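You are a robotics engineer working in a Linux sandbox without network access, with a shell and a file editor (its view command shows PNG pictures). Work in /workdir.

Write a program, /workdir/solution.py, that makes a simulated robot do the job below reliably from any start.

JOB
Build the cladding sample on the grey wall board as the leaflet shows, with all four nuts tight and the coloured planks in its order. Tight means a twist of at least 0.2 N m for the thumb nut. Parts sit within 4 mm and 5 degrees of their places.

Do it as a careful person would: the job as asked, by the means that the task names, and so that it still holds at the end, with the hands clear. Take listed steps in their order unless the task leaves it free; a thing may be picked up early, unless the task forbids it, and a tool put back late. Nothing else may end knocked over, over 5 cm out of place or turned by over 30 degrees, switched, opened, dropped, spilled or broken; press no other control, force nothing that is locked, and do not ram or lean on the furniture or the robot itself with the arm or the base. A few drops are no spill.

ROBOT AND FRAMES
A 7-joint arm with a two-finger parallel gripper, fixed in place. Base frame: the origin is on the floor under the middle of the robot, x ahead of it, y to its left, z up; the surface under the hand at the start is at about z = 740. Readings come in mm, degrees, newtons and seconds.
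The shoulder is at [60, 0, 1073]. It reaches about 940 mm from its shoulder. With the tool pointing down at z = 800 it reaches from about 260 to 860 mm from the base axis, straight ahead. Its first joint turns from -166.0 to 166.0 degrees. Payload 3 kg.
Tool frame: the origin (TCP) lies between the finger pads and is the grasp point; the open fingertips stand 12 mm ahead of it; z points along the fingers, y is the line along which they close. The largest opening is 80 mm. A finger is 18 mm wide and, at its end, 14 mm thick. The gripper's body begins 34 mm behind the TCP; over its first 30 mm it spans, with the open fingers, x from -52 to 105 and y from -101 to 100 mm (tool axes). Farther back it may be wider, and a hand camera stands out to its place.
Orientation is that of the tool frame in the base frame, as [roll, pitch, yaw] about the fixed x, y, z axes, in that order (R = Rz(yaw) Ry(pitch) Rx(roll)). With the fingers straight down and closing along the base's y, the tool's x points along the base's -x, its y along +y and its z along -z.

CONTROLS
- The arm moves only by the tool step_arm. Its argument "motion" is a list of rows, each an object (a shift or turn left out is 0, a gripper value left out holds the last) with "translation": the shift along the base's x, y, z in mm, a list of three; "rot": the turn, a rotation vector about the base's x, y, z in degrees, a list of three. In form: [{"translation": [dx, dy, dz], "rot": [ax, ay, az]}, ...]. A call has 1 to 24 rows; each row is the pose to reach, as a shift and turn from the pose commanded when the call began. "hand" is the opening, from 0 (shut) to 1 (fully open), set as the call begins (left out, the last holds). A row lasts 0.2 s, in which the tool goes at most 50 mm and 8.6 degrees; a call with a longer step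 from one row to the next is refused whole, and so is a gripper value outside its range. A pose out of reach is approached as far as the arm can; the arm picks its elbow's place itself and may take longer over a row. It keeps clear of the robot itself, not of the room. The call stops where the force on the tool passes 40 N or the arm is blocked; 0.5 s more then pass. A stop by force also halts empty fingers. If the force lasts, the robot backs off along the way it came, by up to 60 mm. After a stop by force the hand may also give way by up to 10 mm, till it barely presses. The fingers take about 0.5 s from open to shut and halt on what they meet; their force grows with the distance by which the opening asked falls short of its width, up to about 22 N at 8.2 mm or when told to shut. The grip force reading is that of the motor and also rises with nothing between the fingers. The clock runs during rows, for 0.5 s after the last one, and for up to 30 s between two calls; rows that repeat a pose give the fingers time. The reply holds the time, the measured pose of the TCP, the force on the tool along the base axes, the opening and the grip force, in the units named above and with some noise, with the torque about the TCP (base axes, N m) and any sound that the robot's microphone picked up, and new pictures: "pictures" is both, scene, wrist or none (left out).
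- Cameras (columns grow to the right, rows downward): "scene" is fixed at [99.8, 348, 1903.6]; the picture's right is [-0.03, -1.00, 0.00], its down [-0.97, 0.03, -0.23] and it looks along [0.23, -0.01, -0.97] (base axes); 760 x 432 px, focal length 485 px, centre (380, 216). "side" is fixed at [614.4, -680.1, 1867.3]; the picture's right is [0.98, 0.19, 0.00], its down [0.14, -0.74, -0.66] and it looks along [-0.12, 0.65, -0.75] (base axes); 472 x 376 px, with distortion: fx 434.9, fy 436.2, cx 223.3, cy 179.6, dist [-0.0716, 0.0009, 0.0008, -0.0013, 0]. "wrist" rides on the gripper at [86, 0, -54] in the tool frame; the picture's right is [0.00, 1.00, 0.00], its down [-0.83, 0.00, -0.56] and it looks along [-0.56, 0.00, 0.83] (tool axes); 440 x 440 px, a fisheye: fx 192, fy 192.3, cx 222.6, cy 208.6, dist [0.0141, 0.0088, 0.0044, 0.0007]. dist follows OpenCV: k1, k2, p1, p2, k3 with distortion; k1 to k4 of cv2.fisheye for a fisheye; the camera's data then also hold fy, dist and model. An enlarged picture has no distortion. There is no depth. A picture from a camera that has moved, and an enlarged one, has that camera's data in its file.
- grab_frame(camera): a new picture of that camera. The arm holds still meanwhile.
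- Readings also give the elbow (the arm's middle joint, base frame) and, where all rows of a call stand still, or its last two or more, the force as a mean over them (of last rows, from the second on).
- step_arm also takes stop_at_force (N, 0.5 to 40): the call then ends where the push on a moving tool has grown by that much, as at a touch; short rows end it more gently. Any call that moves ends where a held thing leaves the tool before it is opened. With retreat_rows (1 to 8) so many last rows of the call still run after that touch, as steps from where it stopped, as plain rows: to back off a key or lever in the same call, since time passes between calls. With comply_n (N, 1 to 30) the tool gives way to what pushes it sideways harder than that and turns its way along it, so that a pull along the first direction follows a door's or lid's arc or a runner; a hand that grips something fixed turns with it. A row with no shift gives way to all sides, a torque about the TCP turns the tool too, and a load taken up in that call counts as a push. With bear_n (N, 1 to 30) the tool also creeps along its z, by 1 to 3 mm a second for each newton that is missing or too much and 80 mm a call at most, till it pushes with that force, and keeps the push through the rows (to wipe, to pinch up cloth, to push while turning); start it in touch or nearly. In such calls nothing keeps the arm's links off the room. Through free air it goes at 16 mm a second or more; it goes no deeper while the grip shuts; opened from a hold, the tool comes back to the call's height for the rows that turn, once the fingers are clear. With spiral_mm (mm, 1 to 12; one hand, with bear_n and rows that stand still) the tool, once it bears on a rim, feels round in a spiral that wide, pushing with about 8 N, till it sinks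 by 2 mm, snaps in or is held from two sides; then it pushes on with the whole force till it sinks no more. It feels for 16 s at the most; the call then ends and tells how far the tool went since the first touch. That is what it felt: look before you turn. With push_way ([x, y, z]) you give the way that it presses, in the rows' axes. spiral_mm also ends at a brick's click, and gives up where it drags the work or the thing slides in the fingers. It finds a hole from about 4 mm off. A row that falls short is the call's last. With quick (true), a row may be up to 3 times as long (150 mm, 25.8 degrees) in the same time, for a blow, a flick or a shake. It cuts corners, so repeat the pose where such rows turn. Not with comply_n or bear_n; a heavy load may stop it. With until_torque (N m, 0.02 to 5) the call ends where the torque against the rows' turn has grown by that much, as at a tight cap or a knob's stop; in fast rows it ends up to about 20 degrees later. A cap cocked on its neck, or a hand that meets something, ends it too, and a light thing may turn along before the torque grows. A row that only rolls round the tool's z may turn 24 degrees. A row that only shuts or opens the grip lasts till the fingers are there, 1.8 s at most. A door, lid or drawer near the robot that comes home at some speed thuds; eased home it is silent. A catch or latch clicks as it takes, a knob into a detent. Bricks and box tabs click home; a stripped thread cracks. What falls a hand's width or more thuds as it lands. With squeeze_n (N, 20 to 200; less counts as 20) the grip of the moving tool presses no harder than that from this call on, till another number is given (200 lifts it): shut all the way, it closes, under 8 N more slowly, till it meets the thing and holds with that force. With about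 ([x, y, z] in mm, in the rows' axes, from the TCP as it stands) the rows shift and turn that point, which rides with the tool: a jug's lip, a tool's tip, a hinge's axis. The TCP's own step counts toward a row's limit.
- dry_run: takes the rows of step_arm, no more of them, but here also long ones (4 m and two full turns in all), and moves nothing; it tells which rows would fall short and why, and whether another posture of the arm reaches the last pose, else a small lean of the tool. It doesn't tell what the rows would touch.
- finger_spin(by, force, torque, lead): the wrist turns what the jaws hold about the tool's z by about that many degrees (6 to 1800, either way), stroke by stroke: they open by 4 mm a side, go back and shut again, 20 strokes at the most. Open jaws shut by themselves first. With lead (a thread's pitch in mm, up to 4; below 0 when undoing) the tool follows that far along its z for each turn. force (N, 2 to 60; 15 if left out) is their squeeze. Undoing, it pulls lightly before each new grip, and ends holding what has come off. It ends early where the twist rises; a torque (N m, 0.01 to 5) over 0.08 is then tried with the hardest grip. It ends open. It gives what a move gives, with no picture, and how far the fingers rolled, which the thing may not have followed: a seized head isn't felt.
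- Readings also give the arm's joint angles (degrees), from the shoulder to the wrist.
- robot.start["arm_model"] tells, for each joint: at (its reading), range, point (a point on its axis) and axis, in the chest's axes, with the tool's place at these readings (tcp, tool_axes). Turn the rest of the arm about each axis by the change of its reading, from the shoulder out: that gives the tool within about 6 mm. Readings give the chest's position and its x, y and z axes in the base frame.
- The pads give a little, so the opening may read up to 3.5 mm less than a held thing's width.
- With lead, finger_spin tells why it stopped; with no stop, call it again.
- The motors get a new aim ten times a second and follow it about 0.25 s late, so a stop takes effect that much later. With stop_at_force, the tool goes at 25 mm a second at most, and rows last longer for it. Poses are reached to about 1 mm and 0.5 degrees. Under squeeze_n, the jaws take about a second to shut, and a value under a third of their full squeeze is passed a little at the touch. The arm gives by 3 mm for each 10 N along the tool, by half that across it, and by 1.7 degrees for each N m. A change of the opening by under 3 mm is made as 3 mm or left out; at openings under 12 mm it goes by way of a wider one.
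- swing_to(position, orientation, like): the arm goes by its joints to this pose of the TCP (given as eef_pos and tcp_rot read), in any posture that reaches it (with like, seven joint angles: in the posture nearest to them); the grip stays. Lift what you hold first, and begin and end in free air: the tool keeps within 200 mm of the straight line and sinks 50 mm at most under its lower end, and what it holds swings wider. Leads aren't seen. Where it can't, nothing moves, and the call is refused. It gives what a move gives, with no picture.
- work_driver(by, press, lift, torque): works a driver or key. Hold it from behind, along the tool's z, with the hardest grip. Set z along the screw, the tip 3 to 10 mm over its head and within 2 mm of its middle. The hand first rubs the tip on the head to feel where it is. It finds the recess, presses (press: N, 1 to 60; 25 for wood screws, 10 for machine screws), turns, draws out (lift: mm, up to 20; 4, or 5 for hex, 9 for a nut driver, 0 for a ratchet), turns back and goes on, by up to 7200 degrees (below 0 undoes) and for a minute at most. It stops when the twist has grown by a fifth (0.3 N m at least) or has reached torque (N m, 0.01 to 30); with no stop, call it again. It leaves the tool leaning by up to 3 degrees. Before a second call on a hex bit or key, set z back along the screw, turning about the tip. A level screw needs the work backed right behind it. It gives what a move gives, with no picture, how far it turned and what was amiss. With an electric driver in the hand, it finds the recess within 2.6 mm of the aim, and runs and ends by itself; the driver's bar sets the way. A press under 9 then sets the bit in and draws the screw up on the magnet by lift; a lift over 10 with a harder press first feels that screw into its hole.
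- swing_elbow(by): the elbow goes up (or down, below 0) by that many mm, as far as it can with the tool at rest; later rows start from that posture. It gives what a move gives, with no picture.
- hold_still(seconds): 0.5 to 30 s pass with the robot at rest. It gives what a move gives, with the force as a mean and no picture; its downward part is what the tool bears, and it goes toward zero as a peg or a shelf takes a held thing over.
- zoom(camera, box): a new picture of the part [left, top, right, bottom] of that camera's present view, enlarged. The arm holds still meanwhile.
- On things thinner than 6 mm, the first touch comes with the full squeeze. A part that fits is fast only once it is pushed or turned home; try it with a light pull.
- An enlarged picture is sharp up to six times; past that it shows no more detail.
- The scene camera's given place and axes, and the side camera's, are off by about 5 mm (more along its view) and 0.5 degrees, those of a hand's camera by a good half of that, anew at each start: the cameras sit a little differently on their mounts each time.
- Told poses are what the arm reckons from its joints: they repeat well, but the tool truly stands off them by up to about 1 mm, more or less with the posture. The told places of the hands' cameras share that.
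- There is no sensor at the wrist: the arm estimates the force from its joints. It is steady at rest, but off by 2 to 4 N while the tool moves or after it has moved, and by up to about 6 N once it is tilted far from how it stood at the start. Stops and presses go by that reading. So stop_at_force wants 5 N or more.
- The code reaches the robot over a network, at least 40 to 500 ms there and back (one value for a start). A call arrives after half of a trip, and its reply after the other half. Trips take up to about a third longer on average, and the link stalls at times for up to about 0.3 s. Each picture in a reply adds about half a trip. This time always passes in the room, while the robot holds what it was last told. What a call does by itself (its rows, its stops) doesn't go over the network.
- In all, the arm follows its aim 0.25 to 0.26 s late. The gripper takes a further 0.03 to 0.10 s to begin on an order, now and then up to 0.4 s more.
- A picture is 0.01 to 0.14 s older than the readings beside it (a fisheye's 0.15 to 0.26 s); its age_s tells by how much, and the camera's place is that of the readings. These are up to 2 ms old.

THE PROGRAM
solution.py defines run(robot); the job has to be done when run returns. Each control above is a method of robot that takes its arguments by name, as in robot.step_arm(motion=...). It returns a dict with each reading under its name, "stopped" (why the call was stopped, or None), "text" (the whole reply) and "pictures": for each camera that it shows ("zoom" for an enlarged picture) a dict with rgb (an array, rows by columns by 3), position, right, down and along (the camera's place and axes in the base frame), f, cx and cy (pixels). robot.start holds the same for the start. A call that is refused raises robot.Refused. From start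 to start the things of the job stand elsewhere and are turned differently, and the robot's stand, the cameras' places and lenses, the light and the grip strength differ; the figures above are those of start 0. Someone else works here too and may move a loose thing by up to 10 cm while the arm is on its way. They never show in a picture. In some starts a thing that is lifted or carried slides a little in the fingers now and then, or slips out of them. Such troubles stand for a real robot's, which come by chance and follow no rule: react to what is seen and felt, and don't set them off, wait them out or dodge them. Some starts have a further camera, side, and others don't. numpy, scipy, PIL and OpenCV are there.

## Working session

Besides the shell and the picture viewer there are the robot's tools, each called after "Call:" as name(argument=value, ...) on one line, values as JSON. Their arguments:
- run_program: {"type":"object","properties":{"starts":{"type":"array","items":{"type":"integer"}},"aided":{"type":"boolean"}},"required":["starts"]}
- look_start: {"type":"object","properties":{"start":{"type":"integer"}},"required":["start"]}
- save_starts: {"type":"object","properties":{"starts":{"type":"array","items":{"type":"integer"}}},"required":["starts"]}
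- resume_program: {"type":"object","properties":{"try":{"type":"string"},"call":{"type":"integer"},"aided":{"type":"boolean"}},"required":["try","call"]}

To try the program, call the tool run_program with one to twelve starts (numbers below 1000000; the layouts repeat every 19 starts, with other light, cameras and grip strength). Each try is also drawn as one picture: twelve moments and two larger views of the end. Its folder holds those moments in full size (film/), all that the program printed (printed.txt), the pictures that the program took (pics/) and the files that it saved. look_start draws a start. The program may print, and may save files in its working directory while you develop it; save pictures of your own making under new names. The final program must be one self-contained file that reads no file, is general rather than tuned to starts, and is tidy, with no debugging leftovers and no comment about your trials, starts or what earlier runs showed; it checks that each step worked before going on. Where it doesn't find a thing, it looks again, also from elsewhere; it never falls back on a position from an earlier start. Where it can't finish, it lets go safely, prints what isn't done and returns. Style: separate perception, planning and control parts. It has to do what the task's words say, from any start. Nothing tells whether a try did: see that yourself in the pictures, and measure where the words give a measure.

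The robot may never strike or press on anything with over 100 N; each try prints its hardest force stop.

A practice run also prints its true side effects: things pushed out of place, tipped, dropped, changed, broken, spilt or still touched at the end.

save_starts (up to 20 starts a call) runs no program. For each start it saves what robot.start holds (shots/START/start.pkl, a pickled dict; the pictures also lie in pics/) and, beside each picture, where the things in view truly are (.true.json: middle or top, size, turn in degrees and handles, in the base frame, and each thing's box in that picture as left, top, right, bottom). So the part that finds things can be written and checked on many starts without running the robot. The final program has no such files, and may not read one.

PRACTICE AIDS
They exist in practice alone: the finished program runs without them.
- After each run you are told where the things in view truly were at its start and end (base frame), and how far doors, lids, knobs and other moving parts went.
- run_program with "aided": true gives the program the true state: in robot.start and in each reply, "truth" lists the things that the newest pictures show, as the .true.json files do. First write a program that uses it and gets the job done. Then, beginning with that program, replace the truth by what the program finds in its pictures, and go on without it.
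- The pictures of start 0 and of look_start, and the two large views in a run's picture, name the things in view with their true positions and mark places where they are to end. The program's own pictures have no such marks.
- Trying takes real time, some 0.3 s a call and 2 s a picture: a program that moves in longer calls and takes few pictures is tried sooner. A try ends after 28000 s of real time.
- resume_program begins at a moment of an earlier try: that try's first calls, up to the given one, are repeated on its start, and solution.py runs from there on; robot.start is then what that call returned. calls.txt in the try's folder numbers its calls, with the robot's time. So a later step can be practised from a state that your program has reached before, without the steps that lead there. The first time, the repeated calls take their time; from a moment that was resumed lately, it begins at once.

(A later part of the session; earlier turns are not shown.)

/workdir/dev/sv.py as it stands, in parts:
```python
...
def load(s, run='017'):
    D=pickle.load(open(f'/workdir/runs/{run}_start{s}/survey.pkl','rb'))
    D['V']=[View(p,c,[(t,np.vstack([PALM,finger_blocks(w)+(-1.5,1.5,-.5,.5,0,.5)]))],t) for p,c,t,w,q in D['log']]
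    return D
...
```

Call:
run_program(starts=[74,75,76,77,78,79,80,81,82,83,84,85])

```text
start 74: the program ran to its end; ended at 1260 s after 738 calls; force stops 1, the hardest at 40 N; side effects: none; picture: runs/035_start74/film.png
truly, at the start (base frame, mm): wall board middle [462.0, 440.0, 767.0], turned -51.0 degrees; thermal pad middle [109.0, 457.0, 745.0], turned -58.0 degrees; wall bracket middle [59.0, 545.0, 764.0], turned 63.0 degrees; thermal pad middle [-55.0, 624.0, 745.0], turned -27.0 degrees; wall bracket middle [88.0, 649.0, 764.0], turned 12.0 degrees; thermal pad middle [230.0, 575.0, 745.0], turned -77.0 degrees; wall bracket middle [209.0, 688.0, 764.0], turned -50.0 degrees; thermal pad middle [321.0, 666.0, 745.0], turned 144.0 degrees; wall bracket middle [293.0, 824.0, 764.0], turned 176.0 degrees; insulation slab middle [797.0, 119.0, 760.0], turned 47.0 degrees; carrier rail middle [290.0, 536.0, 752.0], turned 45.0 degrees; carrier rail middle [558.0, 258.0, 752.0], turned 42.0 degrees; white plank middle [653.0, 197.0, 750.0], turned -42.0 degrees; green plank middle [526.0, 64.0, 750.0], turned -35.0 degrees; red plank middle [771.0, 334.0, 750.0], turned -47.0 degrees; black plank middle [599.0, 129.0, 750.0], turned -45.0 degrees
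truly, at the end (base frame, mm): wall board middle [461.0, 439.0, 767.0], turned -51.0 degrees; thermal pad middle [474.0, 565.0, 765.0], turned -51.0 degrees; wall bracket middle [577.0, 417.0, 794.0], turned -51.0 degrees; thermal pad middle [335.0, 454.0, 765.0], turned 129.0 degrees; wall bracket middle [345.0, 462.0, 794.0], turned 129.0 degrees; thermal pad middle [587.0, 426.0, 765.0], turned -51.0 degrees; wall bracket middle [463.0, 557.0, 794.0], turned -52.0 degrees; thermal pad middle [448.0, 314.0, 765.0], turned 129.0 degrees; wall bracket middle [458.0, 322.0, 794.0], turned 129.0 degrees; insulation slab middle [461.0, 440.0, 780.0], turned 129.0 degrees; carrier rail middle [496.0, 468.0, 822.0], turned -51.0 degrees; carrier rail middle [426.0, 411.0, 822.0], turned 129.0 degrees; white plank middle [398.0, 517.0, 830.0], turned -141.0 degrees; green plank middle [440.0, 466.0, 830.0], turned 39.0 degrees; red plank middle [481.0, 414.0, 830.0], turned -141.0 degrees; black plank middle [524.0, 362.0, 830.0], turned 39.0 degrees

start 75: the program ran to its end; ended at 1548 s after 807 calls; force stops 0; side effects: none; picture: runs/035_start75/film.png
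truly, at the start (base frame, mm): wall board middle [715.0, 2.0, 767.0], turned -88.0 degrees; thermal pad middle [614.0, 346.0, 745.0], turned 87.0 degrees; wall bracket middle [516.0, 297.0, 764.0], turned 138.0 degrees; thermal pad middle [622.0, 269.0, 745.0], turned -87.0 degrees; wall bracket middle [538.0, 443.0, 764.0], turned 33.0 degrees; thermal pad middle [771.0, 251.0, 745.0], turned -95.0 degrees; wall bracket middle [742.0, 442.0, 764.0], turned 62.0 degrees; thermal pad middle [867.0, 336.0, 745.0], turned 123.0 degrees; wall bracket middle [768.0, 334.0, 764.0], turned 90.0 degrees; insulation slab middle [581.0, -494.0, 760.0], turned 159.0 degrees; carrier rail middle [678.0, 183.0, 752.0], turned 0.0 degrees; carrier rail middle [671.0, -203.0, 752.0], turned -8.0 degrees; white plank middle [720.0, -324.0, 750.0], turned -91.0 degrees; green plank middle [523.0, -327.0, 750.0], turned -81.0 degrees; red plank middle [826.0, -344.0, 750.0], turned -88.0 degrees; black plank middle [625.0, -329.0, 750.0], turned -84.0 degrees
truly, at the end (base frame, mm): wall board middle [714.0, 2.0, 767.0], turned -88.0 degrees; thermal pad middle [622.0, 88.0, 765.0], turned 93.0 degrees; wall bracket middle [636.0, 89.0, 794.0], turned 93.0 degrees; thermal pad middle [800.0, 96.0, 765.0], turned -87.0 degrees; wall bracket middle [793.0, -84.0, 794.0], turned -87.0 degrees; thermal pad middle [807.0, -84.0, 765.0], turned -87.0 degrees; wall bracket middle [642.0, -91.0, 794.0], turned 92.0 degrees; thermal pad middle [629.0, -91.0, 765.0], turned 92.0 degrees; wall bracket middle [786.0, 95.0, 794.0], turned -87.0 degrees; insulation slab middle [714.0, 2.0, 780.0], turned -88.0 degrees; carrier rail middle [669.0, 1.0, 822.0], turned -88.0 degrees; carrier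 rail middle [759.0, 4.0, 822.0], turned 93.0 degrees; white plank middle [711.0, 102.0, 830.0], turned -178.0 degrees; green plank middle [713.0, 36.0, 830.0], turned 2.0 degrees; red plank middle [715.0, -29.0, 830.0], turned 2.0 degrees; black plank middle [718.0, -96.0, 830.0], turned 2.0 degrees

start 76: the program ran to its end; ended at 1504 s after 718 calls; force stops 1, the hardest at 40 N; side effects: none; picture: runs/035_start76/film.png
truly, at the start (base frame, mm): wall board middle [455.0, 371.0, 767.0], turned -45.0 degrees; thermal pad middle [216.0, 516.0, 745.0], turned -14.0 degrees; wall bracket middle [127.0, 456.0, 764.0], turned -12.0 degrees; thermal pad middle [16.0, 616.0, 745.0], turned 151.0 degrees; wall bracket middle [333.0, 703.0, 764.0], turned -177.0 degrees; thermal pad middle [158.0, 725.0, 745.0], turned 119.0 degrees; wall bracket middle [91.0, 656.0, 764.0], turned 29.0 degrees; thermal pad middle [160.0, 585.0, 745.0], turned -117.0 degrees; wall bracket middle [268.0, 600.0, 764.0], turned 40.0 degrees; insulation slab middle [714.0, -63.0, 760.0], turned -116.0 degrees; carrier rail middle [257.0, 458.0, 752.0], turned 47.0 degrees; carrier rail middle [567.0, 203.0, 752.0], turned 48.0 degrees; white plank middle [655.0, 123.0, 750.0], turned -50.0 degrees; green plank middle [476.0, 20.0, 750.0], turned -52.0 degrees; red plank middle [734.0, 201.0, 750.0], turned 149.0 degrees; black plank middle [580.0, 60.0, 750.0], turned -41.0 degrees
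truly, at the end (base frame, mm): wall board middle [452.0, 370.0, 767.0], turned -46.0 degrees; thermal pad middle [453.0, 497.0, 765.0], turned -46.0 degrees; wall bracket middle [569.0, 359.0, 794.0], turned -45.0 degrees; thermal pad middle [579.0, 368.0, 765.0], turned -45.0 degrees; wall bracket middle [336.0, 382.0, 794.0], turned 134.0 degrees; thermal pad middle [451.0, 244.0, 765.0], turned 134.0 degrees; wall bracket middle [461.0, 253.0, 794.0], turned 134.0 degrees; thermal pad middle [326.0, 372.0, 765.0], turned 134.0 degrees; wall bracket middle [444.0, 487.0, 794.0], turned -46.0 degrees; insulation slab middle [453.0, 371.0, 780.0], turned -46.0 degrees; carrier rail middle [420.0, 339.0, 822.0], turned -46.0 degrees; carrier rail middle [485.0, 403.0, 822.0], turned 134.0 degrees; white plank middle [383.0, 442.0, 830.0], turned -135.0 degrees; green plank middle [429.0, 396.0, 830.0], turned 44.0 degrees; red plank middle [475.0, 348.0, 830.0], turned -135.0 degrees; black plank middle [522.0, 300.0, 830.0], turned 45.0 degrees

start 77: the program ran to its end; ended at 1212 s after 682 calls; force stops 0; side effects: none; picture: runs/035_start77/film.png
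truly, at the start (base frame, mm): wall board middle [460.0, 444.0, 767.0], turned -52.0 degrees; thermal pad middle [324.0, 671.0, 745.0], turned -81.0 degrees; wall bracket middle [29.0, 645.0, 764.0], turned -6.0 degrees; thermal pad middle [69.0, 486.0, 745.0], turned 6.0 degrees; wall bracket middle [163.0, 551.0, 764.0], turned -135.0 degrees; thermal pad middle [103.0, 727.0, 745.0], turned 157.0 degrees; wall bracket middle [177.0, 637.0, 764.0], turned -158.0 degrees; thermal pad middle [418.0, 763.0, 745.0], turned -145.0 degrees; wall bracket middle [304.0, 837.0, 764.0], turned 81.0 degrees; insulation slab middle [754.0, 66.0, 760.0], turned 35.0 degrees; carrier rail middle [279.0, 538.0, 752.0], turned 45.0 degrees; carrier rail middle [535.0, 244.0, 752.0], turned 46.0 degrees; white plank middle [657.0, 189.0, 750.0], turned -47.0 degrees; green plank middle [535.0, 94.0, 750.0], turned -49.0 degrees; red plank middle [770.0, 291.0, 750.0], turned -11.0 degrees; black plank middle [611.0, 124.0, 750.0], turned -43.0 degrees
truly, at the end (base frame, mm): wall board middle [459.0, 443.0, 767.0], turned -52.0 degrees; thermal pad middle [475.0, 569.0, 765.0], turned -52.0 degrees; wall bracket middle [574.0, 418.0, 794.0], turned -52.0 degrees; thermal pad middle [585.0, 426.0, 765.0], turned -52.0 degrees; wall bracket middle [455.0, 325.0, 794.0], turned 128.0 degrees; thermal pad middle [334.0, 460.0, 765.0], turned 128.0 degrees; wall bracket middle [345.0, 468.0, 794.0], turned 128.0 degrees; thermal pad middle [445.0, 317.0, 765.0], turned 128.0 degrees; wall bracket middle [463.0, 560.0, 794.0], turned -52.0 degrees; insulation slab middle [459.0, 443.0, 780.0], turned 128.0 degrees; carrier rail middle [495.0, 470.0, 822.0], turned 128.0 degrees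; carrier rail middle [423.0, 415.0, 822.0], turned 128.0 degrees; white plank middle [398.0, 521.0, 830.0], turned -142.0 degrees; green plank middle [438.0, 469.0, 830.0], turned 38.0 degrees; red plank middle [478.0, 417.0, 830.0], turned 38.0 degrees; black plank middle [519.0, 365.0, 830.0], turned 38.0 degrees

start 78: the program ran to its end; ended at 1468 s after 701 calls; force stops 0; side effects: none; picture: runs/035_start78/film.png
truly, at the start (base frame, mm): wall board middle [474.0, 389.0, 767.0], turned -43.0 degrees; thermal pad middle [224.0, 311.0, 745.0], turned -119.0 degrees; wall bracket middle [73.0, 527.0, 764.0], turned 115.0 degrees; thermal pad middle [237.0, 546.0, 745.0], turned -57.0 degrees; wall bracket middle [311.0, 809.0, 764.0], turned 8.0 degrees; thermal pad middle [344.0, 614.0, 745.0], turned 147.0 degrees; wall bracket middle [153.0, 422.0, 764.0], turned 27.0 degrees; thermal pad middle [297.0, 687.0, 745.0], turned 173.0 degrees; wall bracket middle [162.0, 620.0, 764.0], turned -116.0 degrees; insulation slab middle [707.0, 13.0, 760.0], turned 44.0 degrees; carrier rail middle [335.0, 524.0, 752.0], turned 45.0 degrees; carrier rail middle [556.0, 205.0, 752.0], turned 43.0 degrees; white plank middle [636.0, 126.0, 750.0], turned -39.0 degrees; green plank middle [572.0, 51.0, 750.0], turned -47.0 degrees; red plank middle [829.0, 295.0, 750.0], turned 8.0 degrees; black plank middle [832.0, 11.0, 750.0], turned -144.0 degrees
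truly, at the end (base frame, mm): wall board middle [473.0, 388.0, 767.0], turned -43.0 degrees; thermal pad middle [346.0, 386.0, 765.0], turned 137.0 degrees; wall bracket middle [356.0, 396.0, 794.0], turned 136.0 degrees; thermal pad middle [469.0, 515.0, 765.0], turned -44.0 degrees; wall bracket middle [590.0, 382.0, 794.0], turned -43.0 degrees; thermal pad middle [478.0, 262.0, 765.0], turned 137.0 degrees; wall bracket middle [460.0, 505.0, 794.0], turned -44.0 degrees; thermal pad middle [600.0, 392.0, 765.0], turned -43.0 degrees; wall bracket middle [487.0, 272.0, 794.0], turned 137.0 degrees; insulation slab middle [473.0, 388.0, 780.0], turned 137.0 degrees; carrier rail middle [443.0, 355.0, 822.0], turned 137.0 degrees; carrier rail middle [504.0, 421.0, 822.0], turned 136.0 degrees; white plank middle [400.0, 456.0, 830.0], turned -133.0 degrees; green plank middle [449.0, 412.0, 830.0], turned 47.0 degrees; red plank middle [497.0, 367.0, 830.0], turned -133.0 degrees; black plank middle [546.0, 320.0, 830.0], turned -133.0 degrees

start 79: the program ran to its end; ended at 1450 s after 804 calls; force stops 0; side effects: none; picture: runs/035_start79/film.png
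truly, at the start (base frame, mm): wall board middle [437.0, 436.0, 767.0], turned -42.0 degrees; thermal pad middle [99.0, 471.0, 745.0], turned -44.0 degrees; wall bracket middle [87.0, 586.0, 764.0], turned 58.0 degrees; thermal pad middle [381.0, 793.0, 745.0], turned -120.0 degrees; wall bracket middle [164.0, 831.0, 764.0], turned -78.0 degrees; thermal pad middle [255.0, 599.0, 745.0], turned -53.0 degrees; wall bracket middle [181.0, 543.0, 764.0], turned -41.0 degrees; thermal pad middle [244.0, 773.0, 745.0], turned 35.0 degrees; wall bracket middle [127.0, 689.0, 764.0], turned 0.0 degrees; insulation slab middle [774.0, 76.0, 760.0], turned -160.0 degrees; carrier rail middle [279.0, 538.0, 752.0], turned 45.0 degrees; carrier rail middle [590.0, 293.0, 752.0], turned 41.0 degrees; white plank middle [655.0, 197.0, 750.0], turned -45.0 degrees; green plank middle [499.0, 98.0, 750.0], turned -53.0 degrees; red plank middle [832.0, 355.0, 750.0], turned -137.0 degrees; black plank middle [595.0, 137.0, 750.0], turned -45.0 degrees
truly, at the end (base frame, mm): wall board middle [438.0, 435.0, 767.0], turned -41.0 degrees; thermal pad middle [429.0, 562.0, 765.0], turned -41.0 degrees; wall bracket middle [555.0, 433.0, 794.0], turned -43.0 degrees; thermal pad middle [447.0, 309.0, 765.0], turned 139.0 degrees; wall bracket middle [420.0, 551.0, 794.0], turned -41.0 degrees; thermal pad middle [565.0, 443.0, 765.0], turned -42.0 degrees; wall bracket middle [456.0, 319.0, 794.0], turned 139.0 degrees; thermal pad middle [312.0, 428.0, 765.0], turned 138.0 degrees; wall bracket middle [321.0, 439.0, 794.0], turned 139.0 degrees; insulation slab middle [439.0, 436.0, 780.0], turned -41.0 degrees; carrier rail middle [467.0, 470.0, 822.0], turned 139.0 degrees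; carrier rail middle [408.0, 402.0, 822.0], turned 138.0 degrees; white plank middle [363.0, 502.0, 830.0], turned -131.0 degrees; green plank middle [412.0, 458.0, 830.0], turned 49.0 degrees; red plank middle [462.0, 414.0, 830.0], turned -131.0 degrees; black plank middle [512.0, 370.0, 830.0], turned 48.0 degrees

start 80: the program ran to its end; ended at 1511 s after 755 calls; force stops 0; side effects: none; picture: runs/035_start80/film.png
truly, at the start (base frame, mm): wall board middle [436.0, 406.0, 767.0], turned -42.0 degrees; thermal pad middle [164.0, 515.0, 745.0], turned 103.0 degrees; wall bracket middle [56.0, 511.0, 764.0], turned -125.0 degrees; thermal pad middle [244.0, 600.0, 745.0], turned 151.0 degrees; wall bracket middle [114.0, 682.0, 764.0], turned 44.0 degrees; thermal pad middle [316.0, 671.0, 745.0], turned 50.0 degrees; wall bracket middle [167.0, 783.0, 764.0], turned -112.0 degrees; thermal pad middle [213.0, 691.0, 745.0], turned 49.0 degrees; wall bracket middle [387.0, 813.0, 764.0], turned -145.0 degrees; insulation slab middle [732.0, 36.0, 760.0], turned -132.0 degrees; carrier rail middle [314.0, 553.0, 752.0], turned 48.0 degrees; carrier rail middle [554.0, 264.0, 752.0], turned 45.0 degrees; white plank middle [861.0, 352.0, 750.0], turned -35.0 degrees; green plank middle [529.0, 37.0, 750.0], turned -44.0 degrees; red plank middle [735.0, 276.0, 750.0], turned -64.0 degrees; black plank middle [671.0, 126.0, 750.0], turned -105.0 degrees
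truly, at the end (base frame, mm): wall board middle [436.0, 406.0, 767.0], turned -43.0 degrees; thermal pad middle [442.0, 280.0, 765.0], turned 137.0 degrees; wall bracket middle [319.0, 412.0, 794.0], turned 137.0 degrees; thermal pad middle [310.0, 402.0, 765.0], turned 137.0 degrees; wall bracket middle [421.0, 522.0, 794.0], turned -43.0 degrees; thermal pad middle [430.0, 533.0, 765.0], turned -42.0 degrees; wall bracket middle [452.0, 290.0, 794.0], turned 139.0 degrees; thermal pad middle [563.0, 412.0, 765.0], turned -42.0 degrees; wall bracket middle [554.0, 402.0, 794.0], turned -42.0 degrees; insulation slab middle [436.0, 406.0, 780.0], turned -43.0 degrees; carrier rail middle [405.0, 374.0, 822.0], turned 138.0 degrees; carrier rail middle [466.0, 440.0, 822.0], turned 138.0 degrees; white plank middle [362.0, 475.0, 830.0], turned -133.0 degrees; green plank middle [410.0, 430.0, 830.0], turned 47.0 degrees; red plank middle [460.0, 386.0, 830.0], turned -132.0 degrees; black plank middle [510.0, 341.0, 830.0], turned -132.0 degrees

start 81: the program ran to its end; ended at 1445 s after 835 calls; force stops 0; side effects: none; picture: runs/035_start81/film.png
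truly, at the start (base frame, mm): wall board middle [573.0, 264.0, 767.0], turned -44.0 degrees; thermal pad middle [220.0, 565.0, 745.0], turned -5.0 degrees; wall bracket middle [264.0, 372.0, 764.0], turned -84.0 degrees; thermal pad middle [318.0, 480.0, 745.0], turned 86.0 degrees; wall bracket middle [100.0, 476.0, 764.0], turned -57.0 degrees; thermal pad middle [377.0, 430.0, 745.0], turned -47.0 degrees; wall bracket middle [522.0, 596.0, 764.0], turned 135.0 degrees; thermal pad middle [420.0, 726.0, 745.0], turned 34.0 degrees; wall bracket middle [392.0, 571.0, 764.0], turned 94.0 degrees; insulation slab middle [914.0, -33.0, 760.0], turned 37.0 degrees; carrier rail middle [442.0, 426.0, 752.0], turned 45.0 degrees; carrier rail middle [692.0, 117.0, 752.0], turned 46.0 degrees; white plank middle [789.0, 60.0, 750.0], turned -40.0 degrees; green plank middle [677.0, -92.0, 750.0], turned -81.0 degrees; red plank middle [913.0, 161.0, 750.0], turned -128.0 degrees; black plank middle [747.0, -2.0, 750.0], turned -47.0 degrees
truly, at the end (base frame, mm): wall board middle [572.0, 263.0, 767.0], turned -43.0 degrees; thermal pad middle [699.0, 266.0, 765.0], turned -43.0 degrees; wall bracket middle [559.0, 380.0, 794.0], turned -43.0 degrees; thermal pad middle [568.0, 390.0, 765.0], turned -43.0 degrees; wall bracket middle [690.0, 256.0, 794.0], turned -43.0 degrees; thermal pad middle [446.0, 261.0, 765.0], turned 136.0 degrees; wall bracket middle [586.0, 147.0, 794.0], turned 137.0 degrees; thermal pad middle [577.0, 137.0, 765.0], turned 137.0 degrees; wall bracket middle [455.0, 270.0, 794.0], turned 136.0 degrees; insulation slab middle [572.0, 263.0, 780.0], turned -44.0 degrees; carrier rail middle [541.0, 230.0, 822.0], turned -43.0 degrees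; carrier rail middle [603.0, 297.0, 822.0], turned 136.0 degrees; white plank middle [501.0, 332.0, 830.0], turned -134.0 degrees; green plank middle [548.0, 287.0, 830.0], turned 47.0 degrees; red plank middle [595.0, 241.0, 830.0], turned -133.0 degrees; black plank middle [644.0, 196.0, 830.0], turned 48.0 degrees

start 82: the program ran to its end; ended at 1368 s after 673 calls; force stops 0; side effects: none; picture: runs/035_start82/film.png
truly, at the start (base frame, mm): wall board middle [436.0, 344.0, 767.0], turned -43.0 degrees; thermal pad middle [189.0, 320.0, 745.0], turned 23.0 degrees; wall bracket middle [12.0, 513.0, 764.0], turned -173.0 degrees; thermal pad middle [91.0, 659.0, 745.0], turned 147.0 degrees; wall bracket middle [127.0, 496.0, 764.0], turned 146.0 degrees; thermal pad middle [316.0, 657.0, 745.0], turned -80.0 degrees; wall bracket middle [250.0, 563.0, 764.0], turned 177.0 degrees; thermal pad middle [230.0, 714.0, 745.0], turned -64.0 degrees; wall bracket middle [429.0, 717.0, 764.0], turned -37.0 degrees; insulation slab middle [725.0, -54.0, 760.0], turned -125.0 degrees; carrier rail middle [301.0, 471.0, 752.0], turned 47.0 degrees; carrier rail middle [572.0, 209.0, 752.0], turned 49.0 degrees; white plank middle [663.0, 111.0, 750.0], turned -56.0 degrees; green plank middle [477.0, 26.0, 750.0], turned -47.0 degrees; red plank middle [777.0, 228.0, 750.0], turned -133.0 degrees; black plank middle [610.0, 45.0, 750.0], turned -45.0 degrees
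truly, at the end (base frame, mm): wall board middle [434.0, 343.0, 767.0], turned -44.0 degrees; thermal pad middle [430.0, 470.0, 765.0], turned -44.0 degrees; wall bracket middle [421.0, 460.0, 794.0], turned -44.0 degrees; thermal pad middle [307.0, 341.0, 765.0], turned 136.0 degrees; wall bracket middle [447.0, 227.0, 794.0], turned 135.0 degrees; thermal pad middle [561.0, 346.0, 765.0], turned -44.0 degrees; wall bracket middle [317.0, 351.0, 794.0], turned 136.0 degrees; thermal pad middle [438.0, 217.0, 765.0], turned 136.0 degrees; wall bracket middle [551.0, 336.0, 794.0], turned -43.0 degrees; insulation slab middle [434.0, 343.0, 780.0], turned -44.0 degrees; carrier rail middle [403.0, 311.0, 822.0], turned 136.0 degrees; carrier rail middle [465.0, 377.0, 822.0], turned 136.0 degrees; white plank middle [361.0, 413.0, 830.0], turned -133.0 degrees; green plank middle [410.0, 368.0, 830.0], turned 47.0 degrees; red plank middle [458.0, 322.0, 830.0], turned -133.0 degrees; black plank middle [506.0, 276.0, 830.0], turned 47.0 degrees

start 83: the program ran to its end; ended at 1304 s after 749 calls; force stops 0; side effects: none; picture: runs/035_start83/film.png
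truly, at the start (base frame, mm): wall board middle [471.0, 421.0, 767.0], turned -46.0 degrees; thermal pad middle [145.0, 467.0, 745.0], turned 173.0 degrees; wall bracket middle [58.0, 535.0, 764.0], turned 161.0 degrees; thermal pad middle [-13.0, 603.0, 745.0], turned -79.0 degrees; wall bracket middle [113.0, 646.0, 764.0], turned -84.0 degrees; thermal pad middle [177.0, 562.0, 745.0], turned -51.0 degrees; wall bracket middle [199.0, 711.0, 764.0], turned 43.0 degrees; thermal pad middle [206.0, 820.0, 745.0], turned 150.0 degrees; wall bracket middle [314.0, 642.0, 764.0], turned -126.0 degrees; insulation slab middle [681.0, 53.0, 760.0], turned 45.0 degrees; carrier rail middle [304.0, 515.0, 752.0], turned 48.0 degrees; carrier rail middle [598.0, 292.0, 752.0], turned -136.0 degrees; white plank middle [825.0, 348.0, 750.0], turned 131.0 degrees; green plank middle [755.0, -3.0, 750.0], turned 38.0 degrees; red plank middle [745.0, 265.0, 750.0], turned -46.0 degrees; black plank middle [446.0, 117.0, 750.0], turned -45.0 degrees
truly, at the end (base frame, mm): wall board middle [471.0, 420.0, 767.0], turned -46.0 degrees; thermal pad middle [470.0, 293.0, 765.0], turned 134.0 degrees; wall bracket middle [355.0, 432.0, 794.0], turned 134.0 degrees; thermal pad middle [345.0, 423.0, 765.0], turned 134.0 degrees; wall bracket middle [462.0, 538.0, 794.0], turned -46.0 degrees; thermal pad middle [597.0, 418.0, 765.0], turned -46.0 degrees; wall bracket middle [588.0, 408.0, 794.0], turned -46.0 degrees; thermal pad middle [472.0, 547.0, 765.0], turned -46.0 degrees; wall bracket middle [480.0, 304.0, 794.0], turned 134.0 degrees; insulation slab middle [471.0, 420.0, 780.0], turned 134.0 degrees; carrier rail middle [439.0, 390.0, 822.0], turned -45.0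 degrees; carrier rail middle [503.0, 453.0, 822.0], turned -46.0 degrees; white plank middle [401.0, 493.0, 830.0], turned 45.0 degrees; green plank middle [447.0, 446.0, 830.0], turned 44.0 degrees; red plank middle [493.0, 398.0, 830.0], turned 44.0 degrees; black plank middle [540.0, 351.0, 830.0], turned 45.0 degrees

start 84: the program ran to its end; ended at 1395 s after 671 calls; force stops 1, the hardest at 40 N; side effects: none; picture: runs/035_start84/film.png
truly, at the start (base frame, mm): wall board middle [526.0, 368.0, 767.0], turned -41.0 degrees; thermal pad middle [170.0, 410.0, 745.0], turned 88.0 degrees; wall bracket middle [52.0, 574.0, 764.0], turned 67.0 degrees; thermal pad middle [288.0, 553.0, 745.0], turned 146.0 degrees; wall bracket middle [173.0, 533.0, 764.0], turned -127.0 degrees; thermal pad middle [291.0, 682.0, 745.0], turned 48.0 degrees; wall bracket middle [181.0, 647.0, 764.0], turned -2.0 degrees; thermal pad middle [469.0, 605.0, 745.0], turned 25.0 degrees; wall bracket middle [522.0, 726.0, 764.0], turned -14.0 degrees; insulation slab middle [779.0, -72.0, 760.0], turned -137.0 degrees; carrier rail middle [346.0, 462.0, 752.0], turned 42.0 degrees; carrier rail middle [618.0, 172.0, 752.0], turned 45.0 degrees; white plank middle [745.0, 105.0, 750.0], turned -43.0 degrees; green plank middle [588.0, -14.0, 750.0], turned -42.0 degrees; red plank middle [848.0, 196.0, 750.0], turned -86.0 degrees; black plank middle [660.0, 29.0, 750.0], turned -41.0 degrees
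truly, at the end (base frame, mm): wall board middle [525.0, 368.0, 767.0], turned -42.0 degrees; thermal pad middle [652.0, 375.0, 765.0], turned -41.0 degrees; wall bracket middle [643.0, 364.0, 794.0], turned -43.0 degrees; thermal pad middle [399.0, 361.0, 765.0], turned 139.0 degrees; wall bracket middle [408.0, 372.0, 794.0], turned 138.0 degrees; thermal pad middle [533.0, 242.0, 765.0], turned 138.0 degrees; wall bracket middle [508.0, 485.0, 794.0], turned -42.0 degrees; thermal pad middle [517.0, 494.0, 765.0], turned -42.0 degrees; wall bracket middle [542.0, 252.0, 794.0], turned 138.0 degrees; insulation slab middle [525.0, 367.0, 780.0], turned -42.0 degrees; carrier rail middle [495.0, 334.0, 822.0], turned 139.0 degrees; carrier rail middle [556.0, 402.0, 822.0], turned 138.0 degrees; white plank middle [451.0, 435.0, 830.0], turned -132.0 degrees; green plank middle [499.0, 390.0, 830.0], turned 48.0 degrees; red plank middle [550.0, 347.0, 830.0], turned -132.0 degrees; black plank middle [599.0, 301.0, 830.0], turned 48.0 degrees

start 85: the program ran to its end; ended at 1445 s after 731 calls; force stops 0; side effects: none; picture: runs/035_start85/film.png
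truly, at the start (base frame, mm): wall board middle [532.0, 409.0, 767.0], turned 52.0 degrees; thermal pad middle [204.0, 473.0, 745.0], turned -43.0 degrees; wall bracket middle [287.0, 530.0, 764.0], turned -165.0 degrees; thermal pad middle [271.0, 661.0, 745.0], turned -44.0 degrees; wall bracket middle [93.0, 581.0, 764.0], turned 159.0 degrees; thermal pad middle [449.0, 776.0, 745.0], turned 84.0 degrees; wall bracket middle [361.0, 590.0, 764.0], turned -120.0 degrees; thermal pad middle [472.0, 667.0, 745.0], turned -32.0 degrees; wall bracket middle [371.0, 712.0, 764.0], turned 47.0 degrees; insulation slab middle [857.0, 42.0, 760.0], turned -140.0 degrees; carrier rail middle [385.0, 503.0, 752.0], turned 45.0 degrees; carrier rail middle [660.0, 228.0, 752.0], turned 45.0 degrees; white plank middle [756.0, 164.0, 750.0], turned -53.0 degrees; green plank middle [638.0, 11.0, 750.0], turned 163.0 degrees; red plank middle [888.0, 306.0, 750.0], turned 60.0 degrees; black plank middle [696.0, 101.0, 750.0], turned -48.0 degrees
truly, at the end (base frame, mm): wall board middle [532.0, 409.0, 767.0], turned 52.0 degrees; thermal pad middle [546.0, 284.0, 765.0], turned -128.0 degrees; wall bracket middle [648.0, 434.0, 794.0], turned -128.0 degrees; thermal pad middle [658.0, 425.0, 765.0], turned -128.0 degrees; wall bracket middle [529.0, 527.0, 794.0], turned 52.0 degrees; thermal pad middle [407.0, 394.0, 765.0], turned 51.0 degrees; wall bracket middle [417.0, 386.0, 794.0], turned 52.0 degrees; thermal pad middle [518.0, 536.0, 765.0], turned 52.0 degrees; wall bracket middle [535.0, 293.0, 794.0], turned -127.0 degrees; insulation slab middle [532.0, 410.0, 780.0], turned -128.0 degrees; carrier rail middle [497.0, 438.0, 822.0], turned 52.0 degrees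; carrier rail middle [568.0, 382.0, 822.0], turned 51.0 degrees; white plank middle [594.0, 489.0, 830.0], turned 142.0 degrees; green plank middle [554.0, 436.0, 830.0], turned 142.0 degrees; red plank middle [513.0, 385.0, 830.0], turned 142.0 degrees; black plank middle [471.0, 333.0, 830.0], turned -38.0 degrees
```

View /workdir/runs/035_start85/film.png

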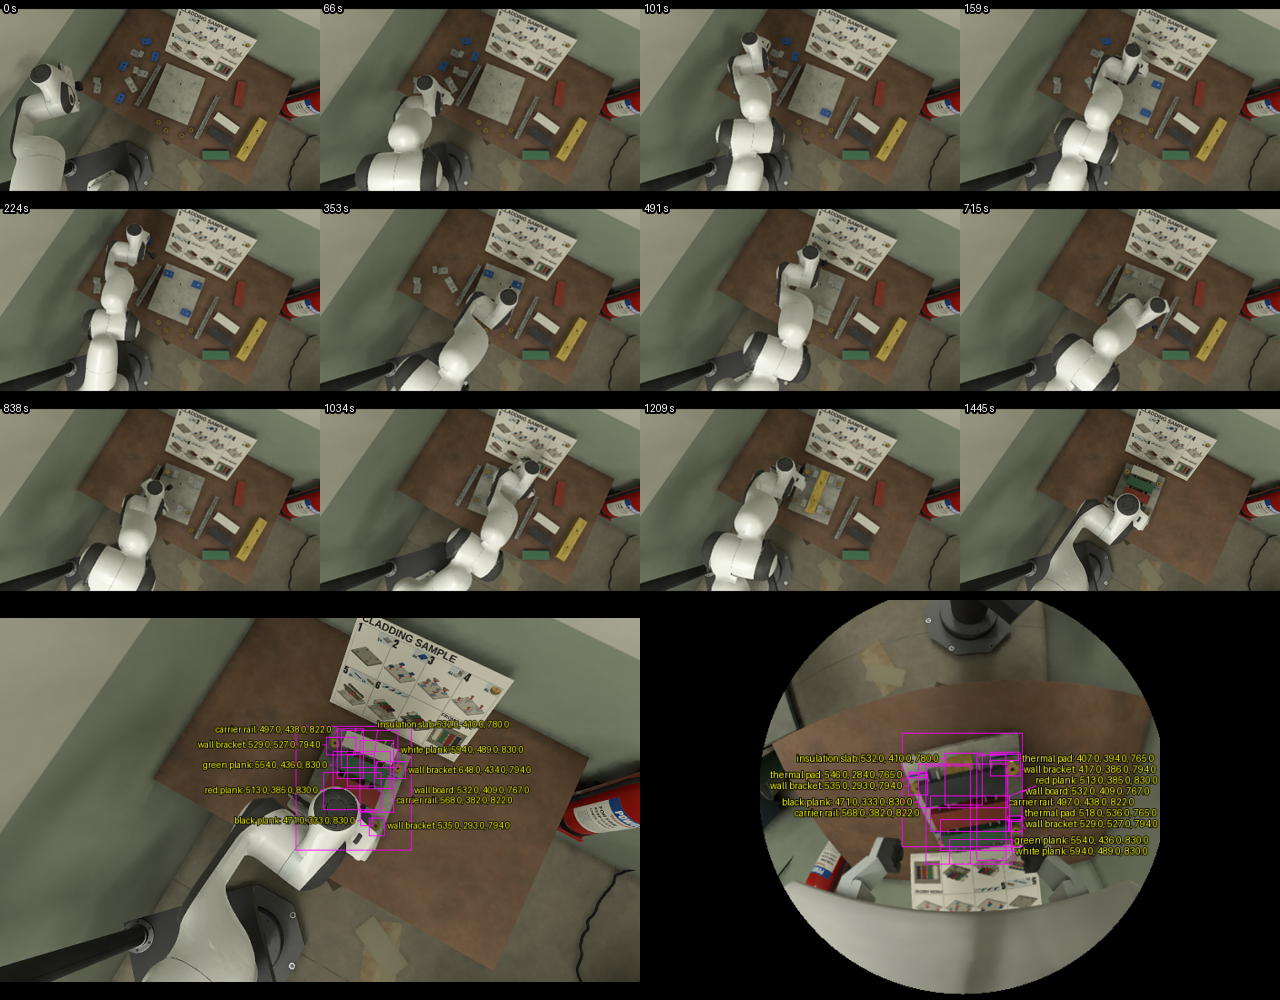

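```bash
cd /workdir; cp solution.py dev/solution_035.py; cat runs/035_start*/printed.txt; ls shots | head -30; ls shots/9 shots/9/pics 2>/dev/null; python3 - <<'E'
import json,glob
for s in (9,14,0):
    for f in glob.glob(f'shots/{s}/pics/*scene.true.json')+glob.glob(f'shots/{s}/*scene*.true.json'):
        d=json.load(open(f)); print(s,f,json.dumps(d)[:900]); print()
E
```

```text
0
1
10
11
12
13
14
15
16
17
18
2
3
4
5
6
7
8
9
shots/9:
pics
start.pkl

shots/9/pics:
000_scene.json
000_scene.png
000_scene.true.json
000_side.json
000_side.png
000_side.true.json
000_wrist.json
000_wrist.png
000_wrist.true.json
9 shots/9/pics/000_scene.true.json {"time_s": 0.0, "things": [{"name": "wall board", "centre": [532.0, 409.0, 767.0], "size": [300.0, 250.0, 54.0], "yaw": 52.0, "tilt": 0, "foot_top_z": [740.0, 794.0], "box": [365, 140, 498, 263]}, {"name": "thermal pad", "centre": [204.0, 473.0, 745.0], "size": [40.0, 58.0, 10.0], "yaw": -43.0, "tilt": 0, "foot_top_z": [740.0, 750.0], "box": [318, 148, 341, 168]}, {"name": "wall bracket", "centre": [287.0, 530.0, 764.0], "size": [40.0, 85.0, 49.0], "yaw": -165.0, "tilt": 0, "foot_top_z": [740.0, 789.0], "box": [353, 129, 367, 160]}, {"name": "thermal pad", "centre": [271.0, 661.0, 745.0], "size": [40.0, 58.0, 10.0], "yaw": -44.0, "tilt": 0, "foot_top_z": [740.0, 750.0], "box": [354, 100, 376, 119]}, {"name": "wall bracket", "centre": [93.0, 581.0, 764.0], "size": [40.0, 85.0, 49.0], "yaw": 159.0, "tilt": 0, "foot_top_z": [740.0, 789.0], "box": [291, 101, 316, 134]}, {"name": "thermal pad

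14 shots/14/pics/000_scene.true.json {"time_s": 0.0, "things": [{"name": "wall board", "centre": [392.0, 414.0, 767.0], "size": [300.0, 250.0, 54.0], "yaw": -135.0, "tilt": 0, "foot_top_z": [740.0, 794.0], "box": [319, 207, 464, 345]}, {"name": "thermal pad", "centre": [236.0, 617.0, 745.0], "size": [40.0, 58.0, 10.0], "yaw": -39.0, "tilt": 0, "foot_top_z": [740.0, 750.0], "box": [467, 216, 493, 243]}, {"name": "wall bracket", "centre": [-14.0, 506.0, 764.0], "size": [40.0, 85.0, 49.0], "yaw": 158.0, "tilt": 0, "foot_top_z": [740.0, 789.0], "box": [440, 124, 475, 146]}, {"name": "thermal pad", "centre": [91.0, 832.0, 745.0], "size": [40.0, 58.0, 10.0], "yaw": -115.0, "tilt": 0, "foot_top_z": [740.0, 750.0], "box": [557, 185, 582, 210]}, {"name": "wall bracket", "centre": [69.0, 580.0, 764.0], "size": [40.0, 85.0, 49.0], "yaw": 33.0, "tilt": 0, "foot_top_z": [740.0, 789.0], "box": [462, 159, 495, 179]}, {"name": "thermal pad

0 shots/0/pics/000_scene.true.json {"time_s": 0.0, "things": [{"name": "wall board", "centre": [455.0, 371.0, 767.0], "size": [300.0, 250.0, 54.0], "yaw": -45.0, "tilt": 0, "foot_top_z": [740.0, 794.0], "box": [323, 112, 445, 225]}, {"name": "thermal pad", "centre": [216.0, 516.0, 745.0], "size": [40.0, 58.0, 10.0], "yaw": -14.0, "tilt": 0, "foot_top_z": [740.0, 750.0]}, {"name": "wall bracket", "centre": [127.0, 456.0, 764.0], "size": [40.0, 85.0, 49.0], "yaw": -12.0, "tilt": 0, "foot_top_z": [740.0, 789.0], "box": [315, 308, 353, 331]}, {"name": "thermal pad", "centre": [16.0, 616.0, 745.0], "size": [40.0, 58.0, 10.0], "yaw": 151.0, "tilt": 0, "foot_top_z": [740.0, 750.0], "box": [250, 357, 281, 385]}, {"name": "wall bracket", "centre": [333.0, 703.0, 764.0], "size": [40.0, 85.0, 49.0], "yaw": -177.0, "tilt": 0, "foot_top_z": [740.0, 789.0], "box":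 [211, 227, 251, 246]}, {"name": "thermal pad", "centre": [158.0, 725.0, 
```

```bash
cd /workdir; ls runs/035_start85/pics | head -40; grep -n "zoom\|grab" runs/035_start85/calls.txt | head -20 | cut -c1-150; ls pics | head -50
```

```text
000_scene.json
000_scene.png
000_side.json
000_side.png
000_wrist.json
000_wrist.png
001_wrist.json
001_wrist.png
003_wrist.json
003_wrist.png
006_wrist.json
006_wrist.png
008_wrist.json
008_wrist.png
012_zoom.json
012_zoom.png
014_wrist.json
014_wrist.png
017_zoom.json
017_zoom.png
019_wrist.json
019_wrist.png
024_wrist.json
024_wrist.png
026_zoom.json
026_zoom.png
029_wrist.json
029_wrist.png
032_zoom.json
032_zoom.png
034_zoom.json
034_zoom.png
037_wrist.json
037_wrist.png
039_wrist.json
039_wrist.png
042_wrist.json
042_wrist.png
043_zoom.json
043_zoom.png
1:1 0.2 s grab_frame
3:3 2.0 s grab_frame
5:5 6.8 s grab_frame
7:7 10.2 s grab_frame
10:10 16.8 s zoom
12:12 19.6 s grab_frame
14:14 22.2 s zoom
16:16 24.3 s grab_frame
20:20 29.6 s grab_frame
22:22 32.3 s zoom
24:24 35.6 s grab_frame
26:26 42.7 s zoom
28:28 45.4 s zoom
30:30 48.9 s grab_frame
32:32 53.6 s grab_frame
34:34 66.7 s grab_frame
35:35 68.2 s zoom
43:43 83.7 s zoom
49:49 95.2 s zoom
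53:53 104.0 s grab_frame
a.png
b.png
c.png
d.png
scenes0.png
scenes12.png
scenes18.png
scenes6.png
```

```bash
cd /workdir; python3 - <<'E'
import cv2,numpy as np
a=cv2.imread('runs/035_start85/pics/034_zoom.png'); b=cv2.imread('runs/035_start85/pics/012_zoom.png'); print(a.shape,b.shape)
a=cv2.resize(cv2.rotate(a,cv2.ROTATE_180),(1000,1000),interpolation=cv2.INTER_CUBIC); b=cv2.resize(b,(700,700))
M=np.zeros((1000,1700,3),np.uint8); M[:,:1000]=a; M[:700,1000:]=b
cv2.imwrite('pics/a.png',M)
E
```

```text
(440, 440, 3) (440, 440, 3)
```

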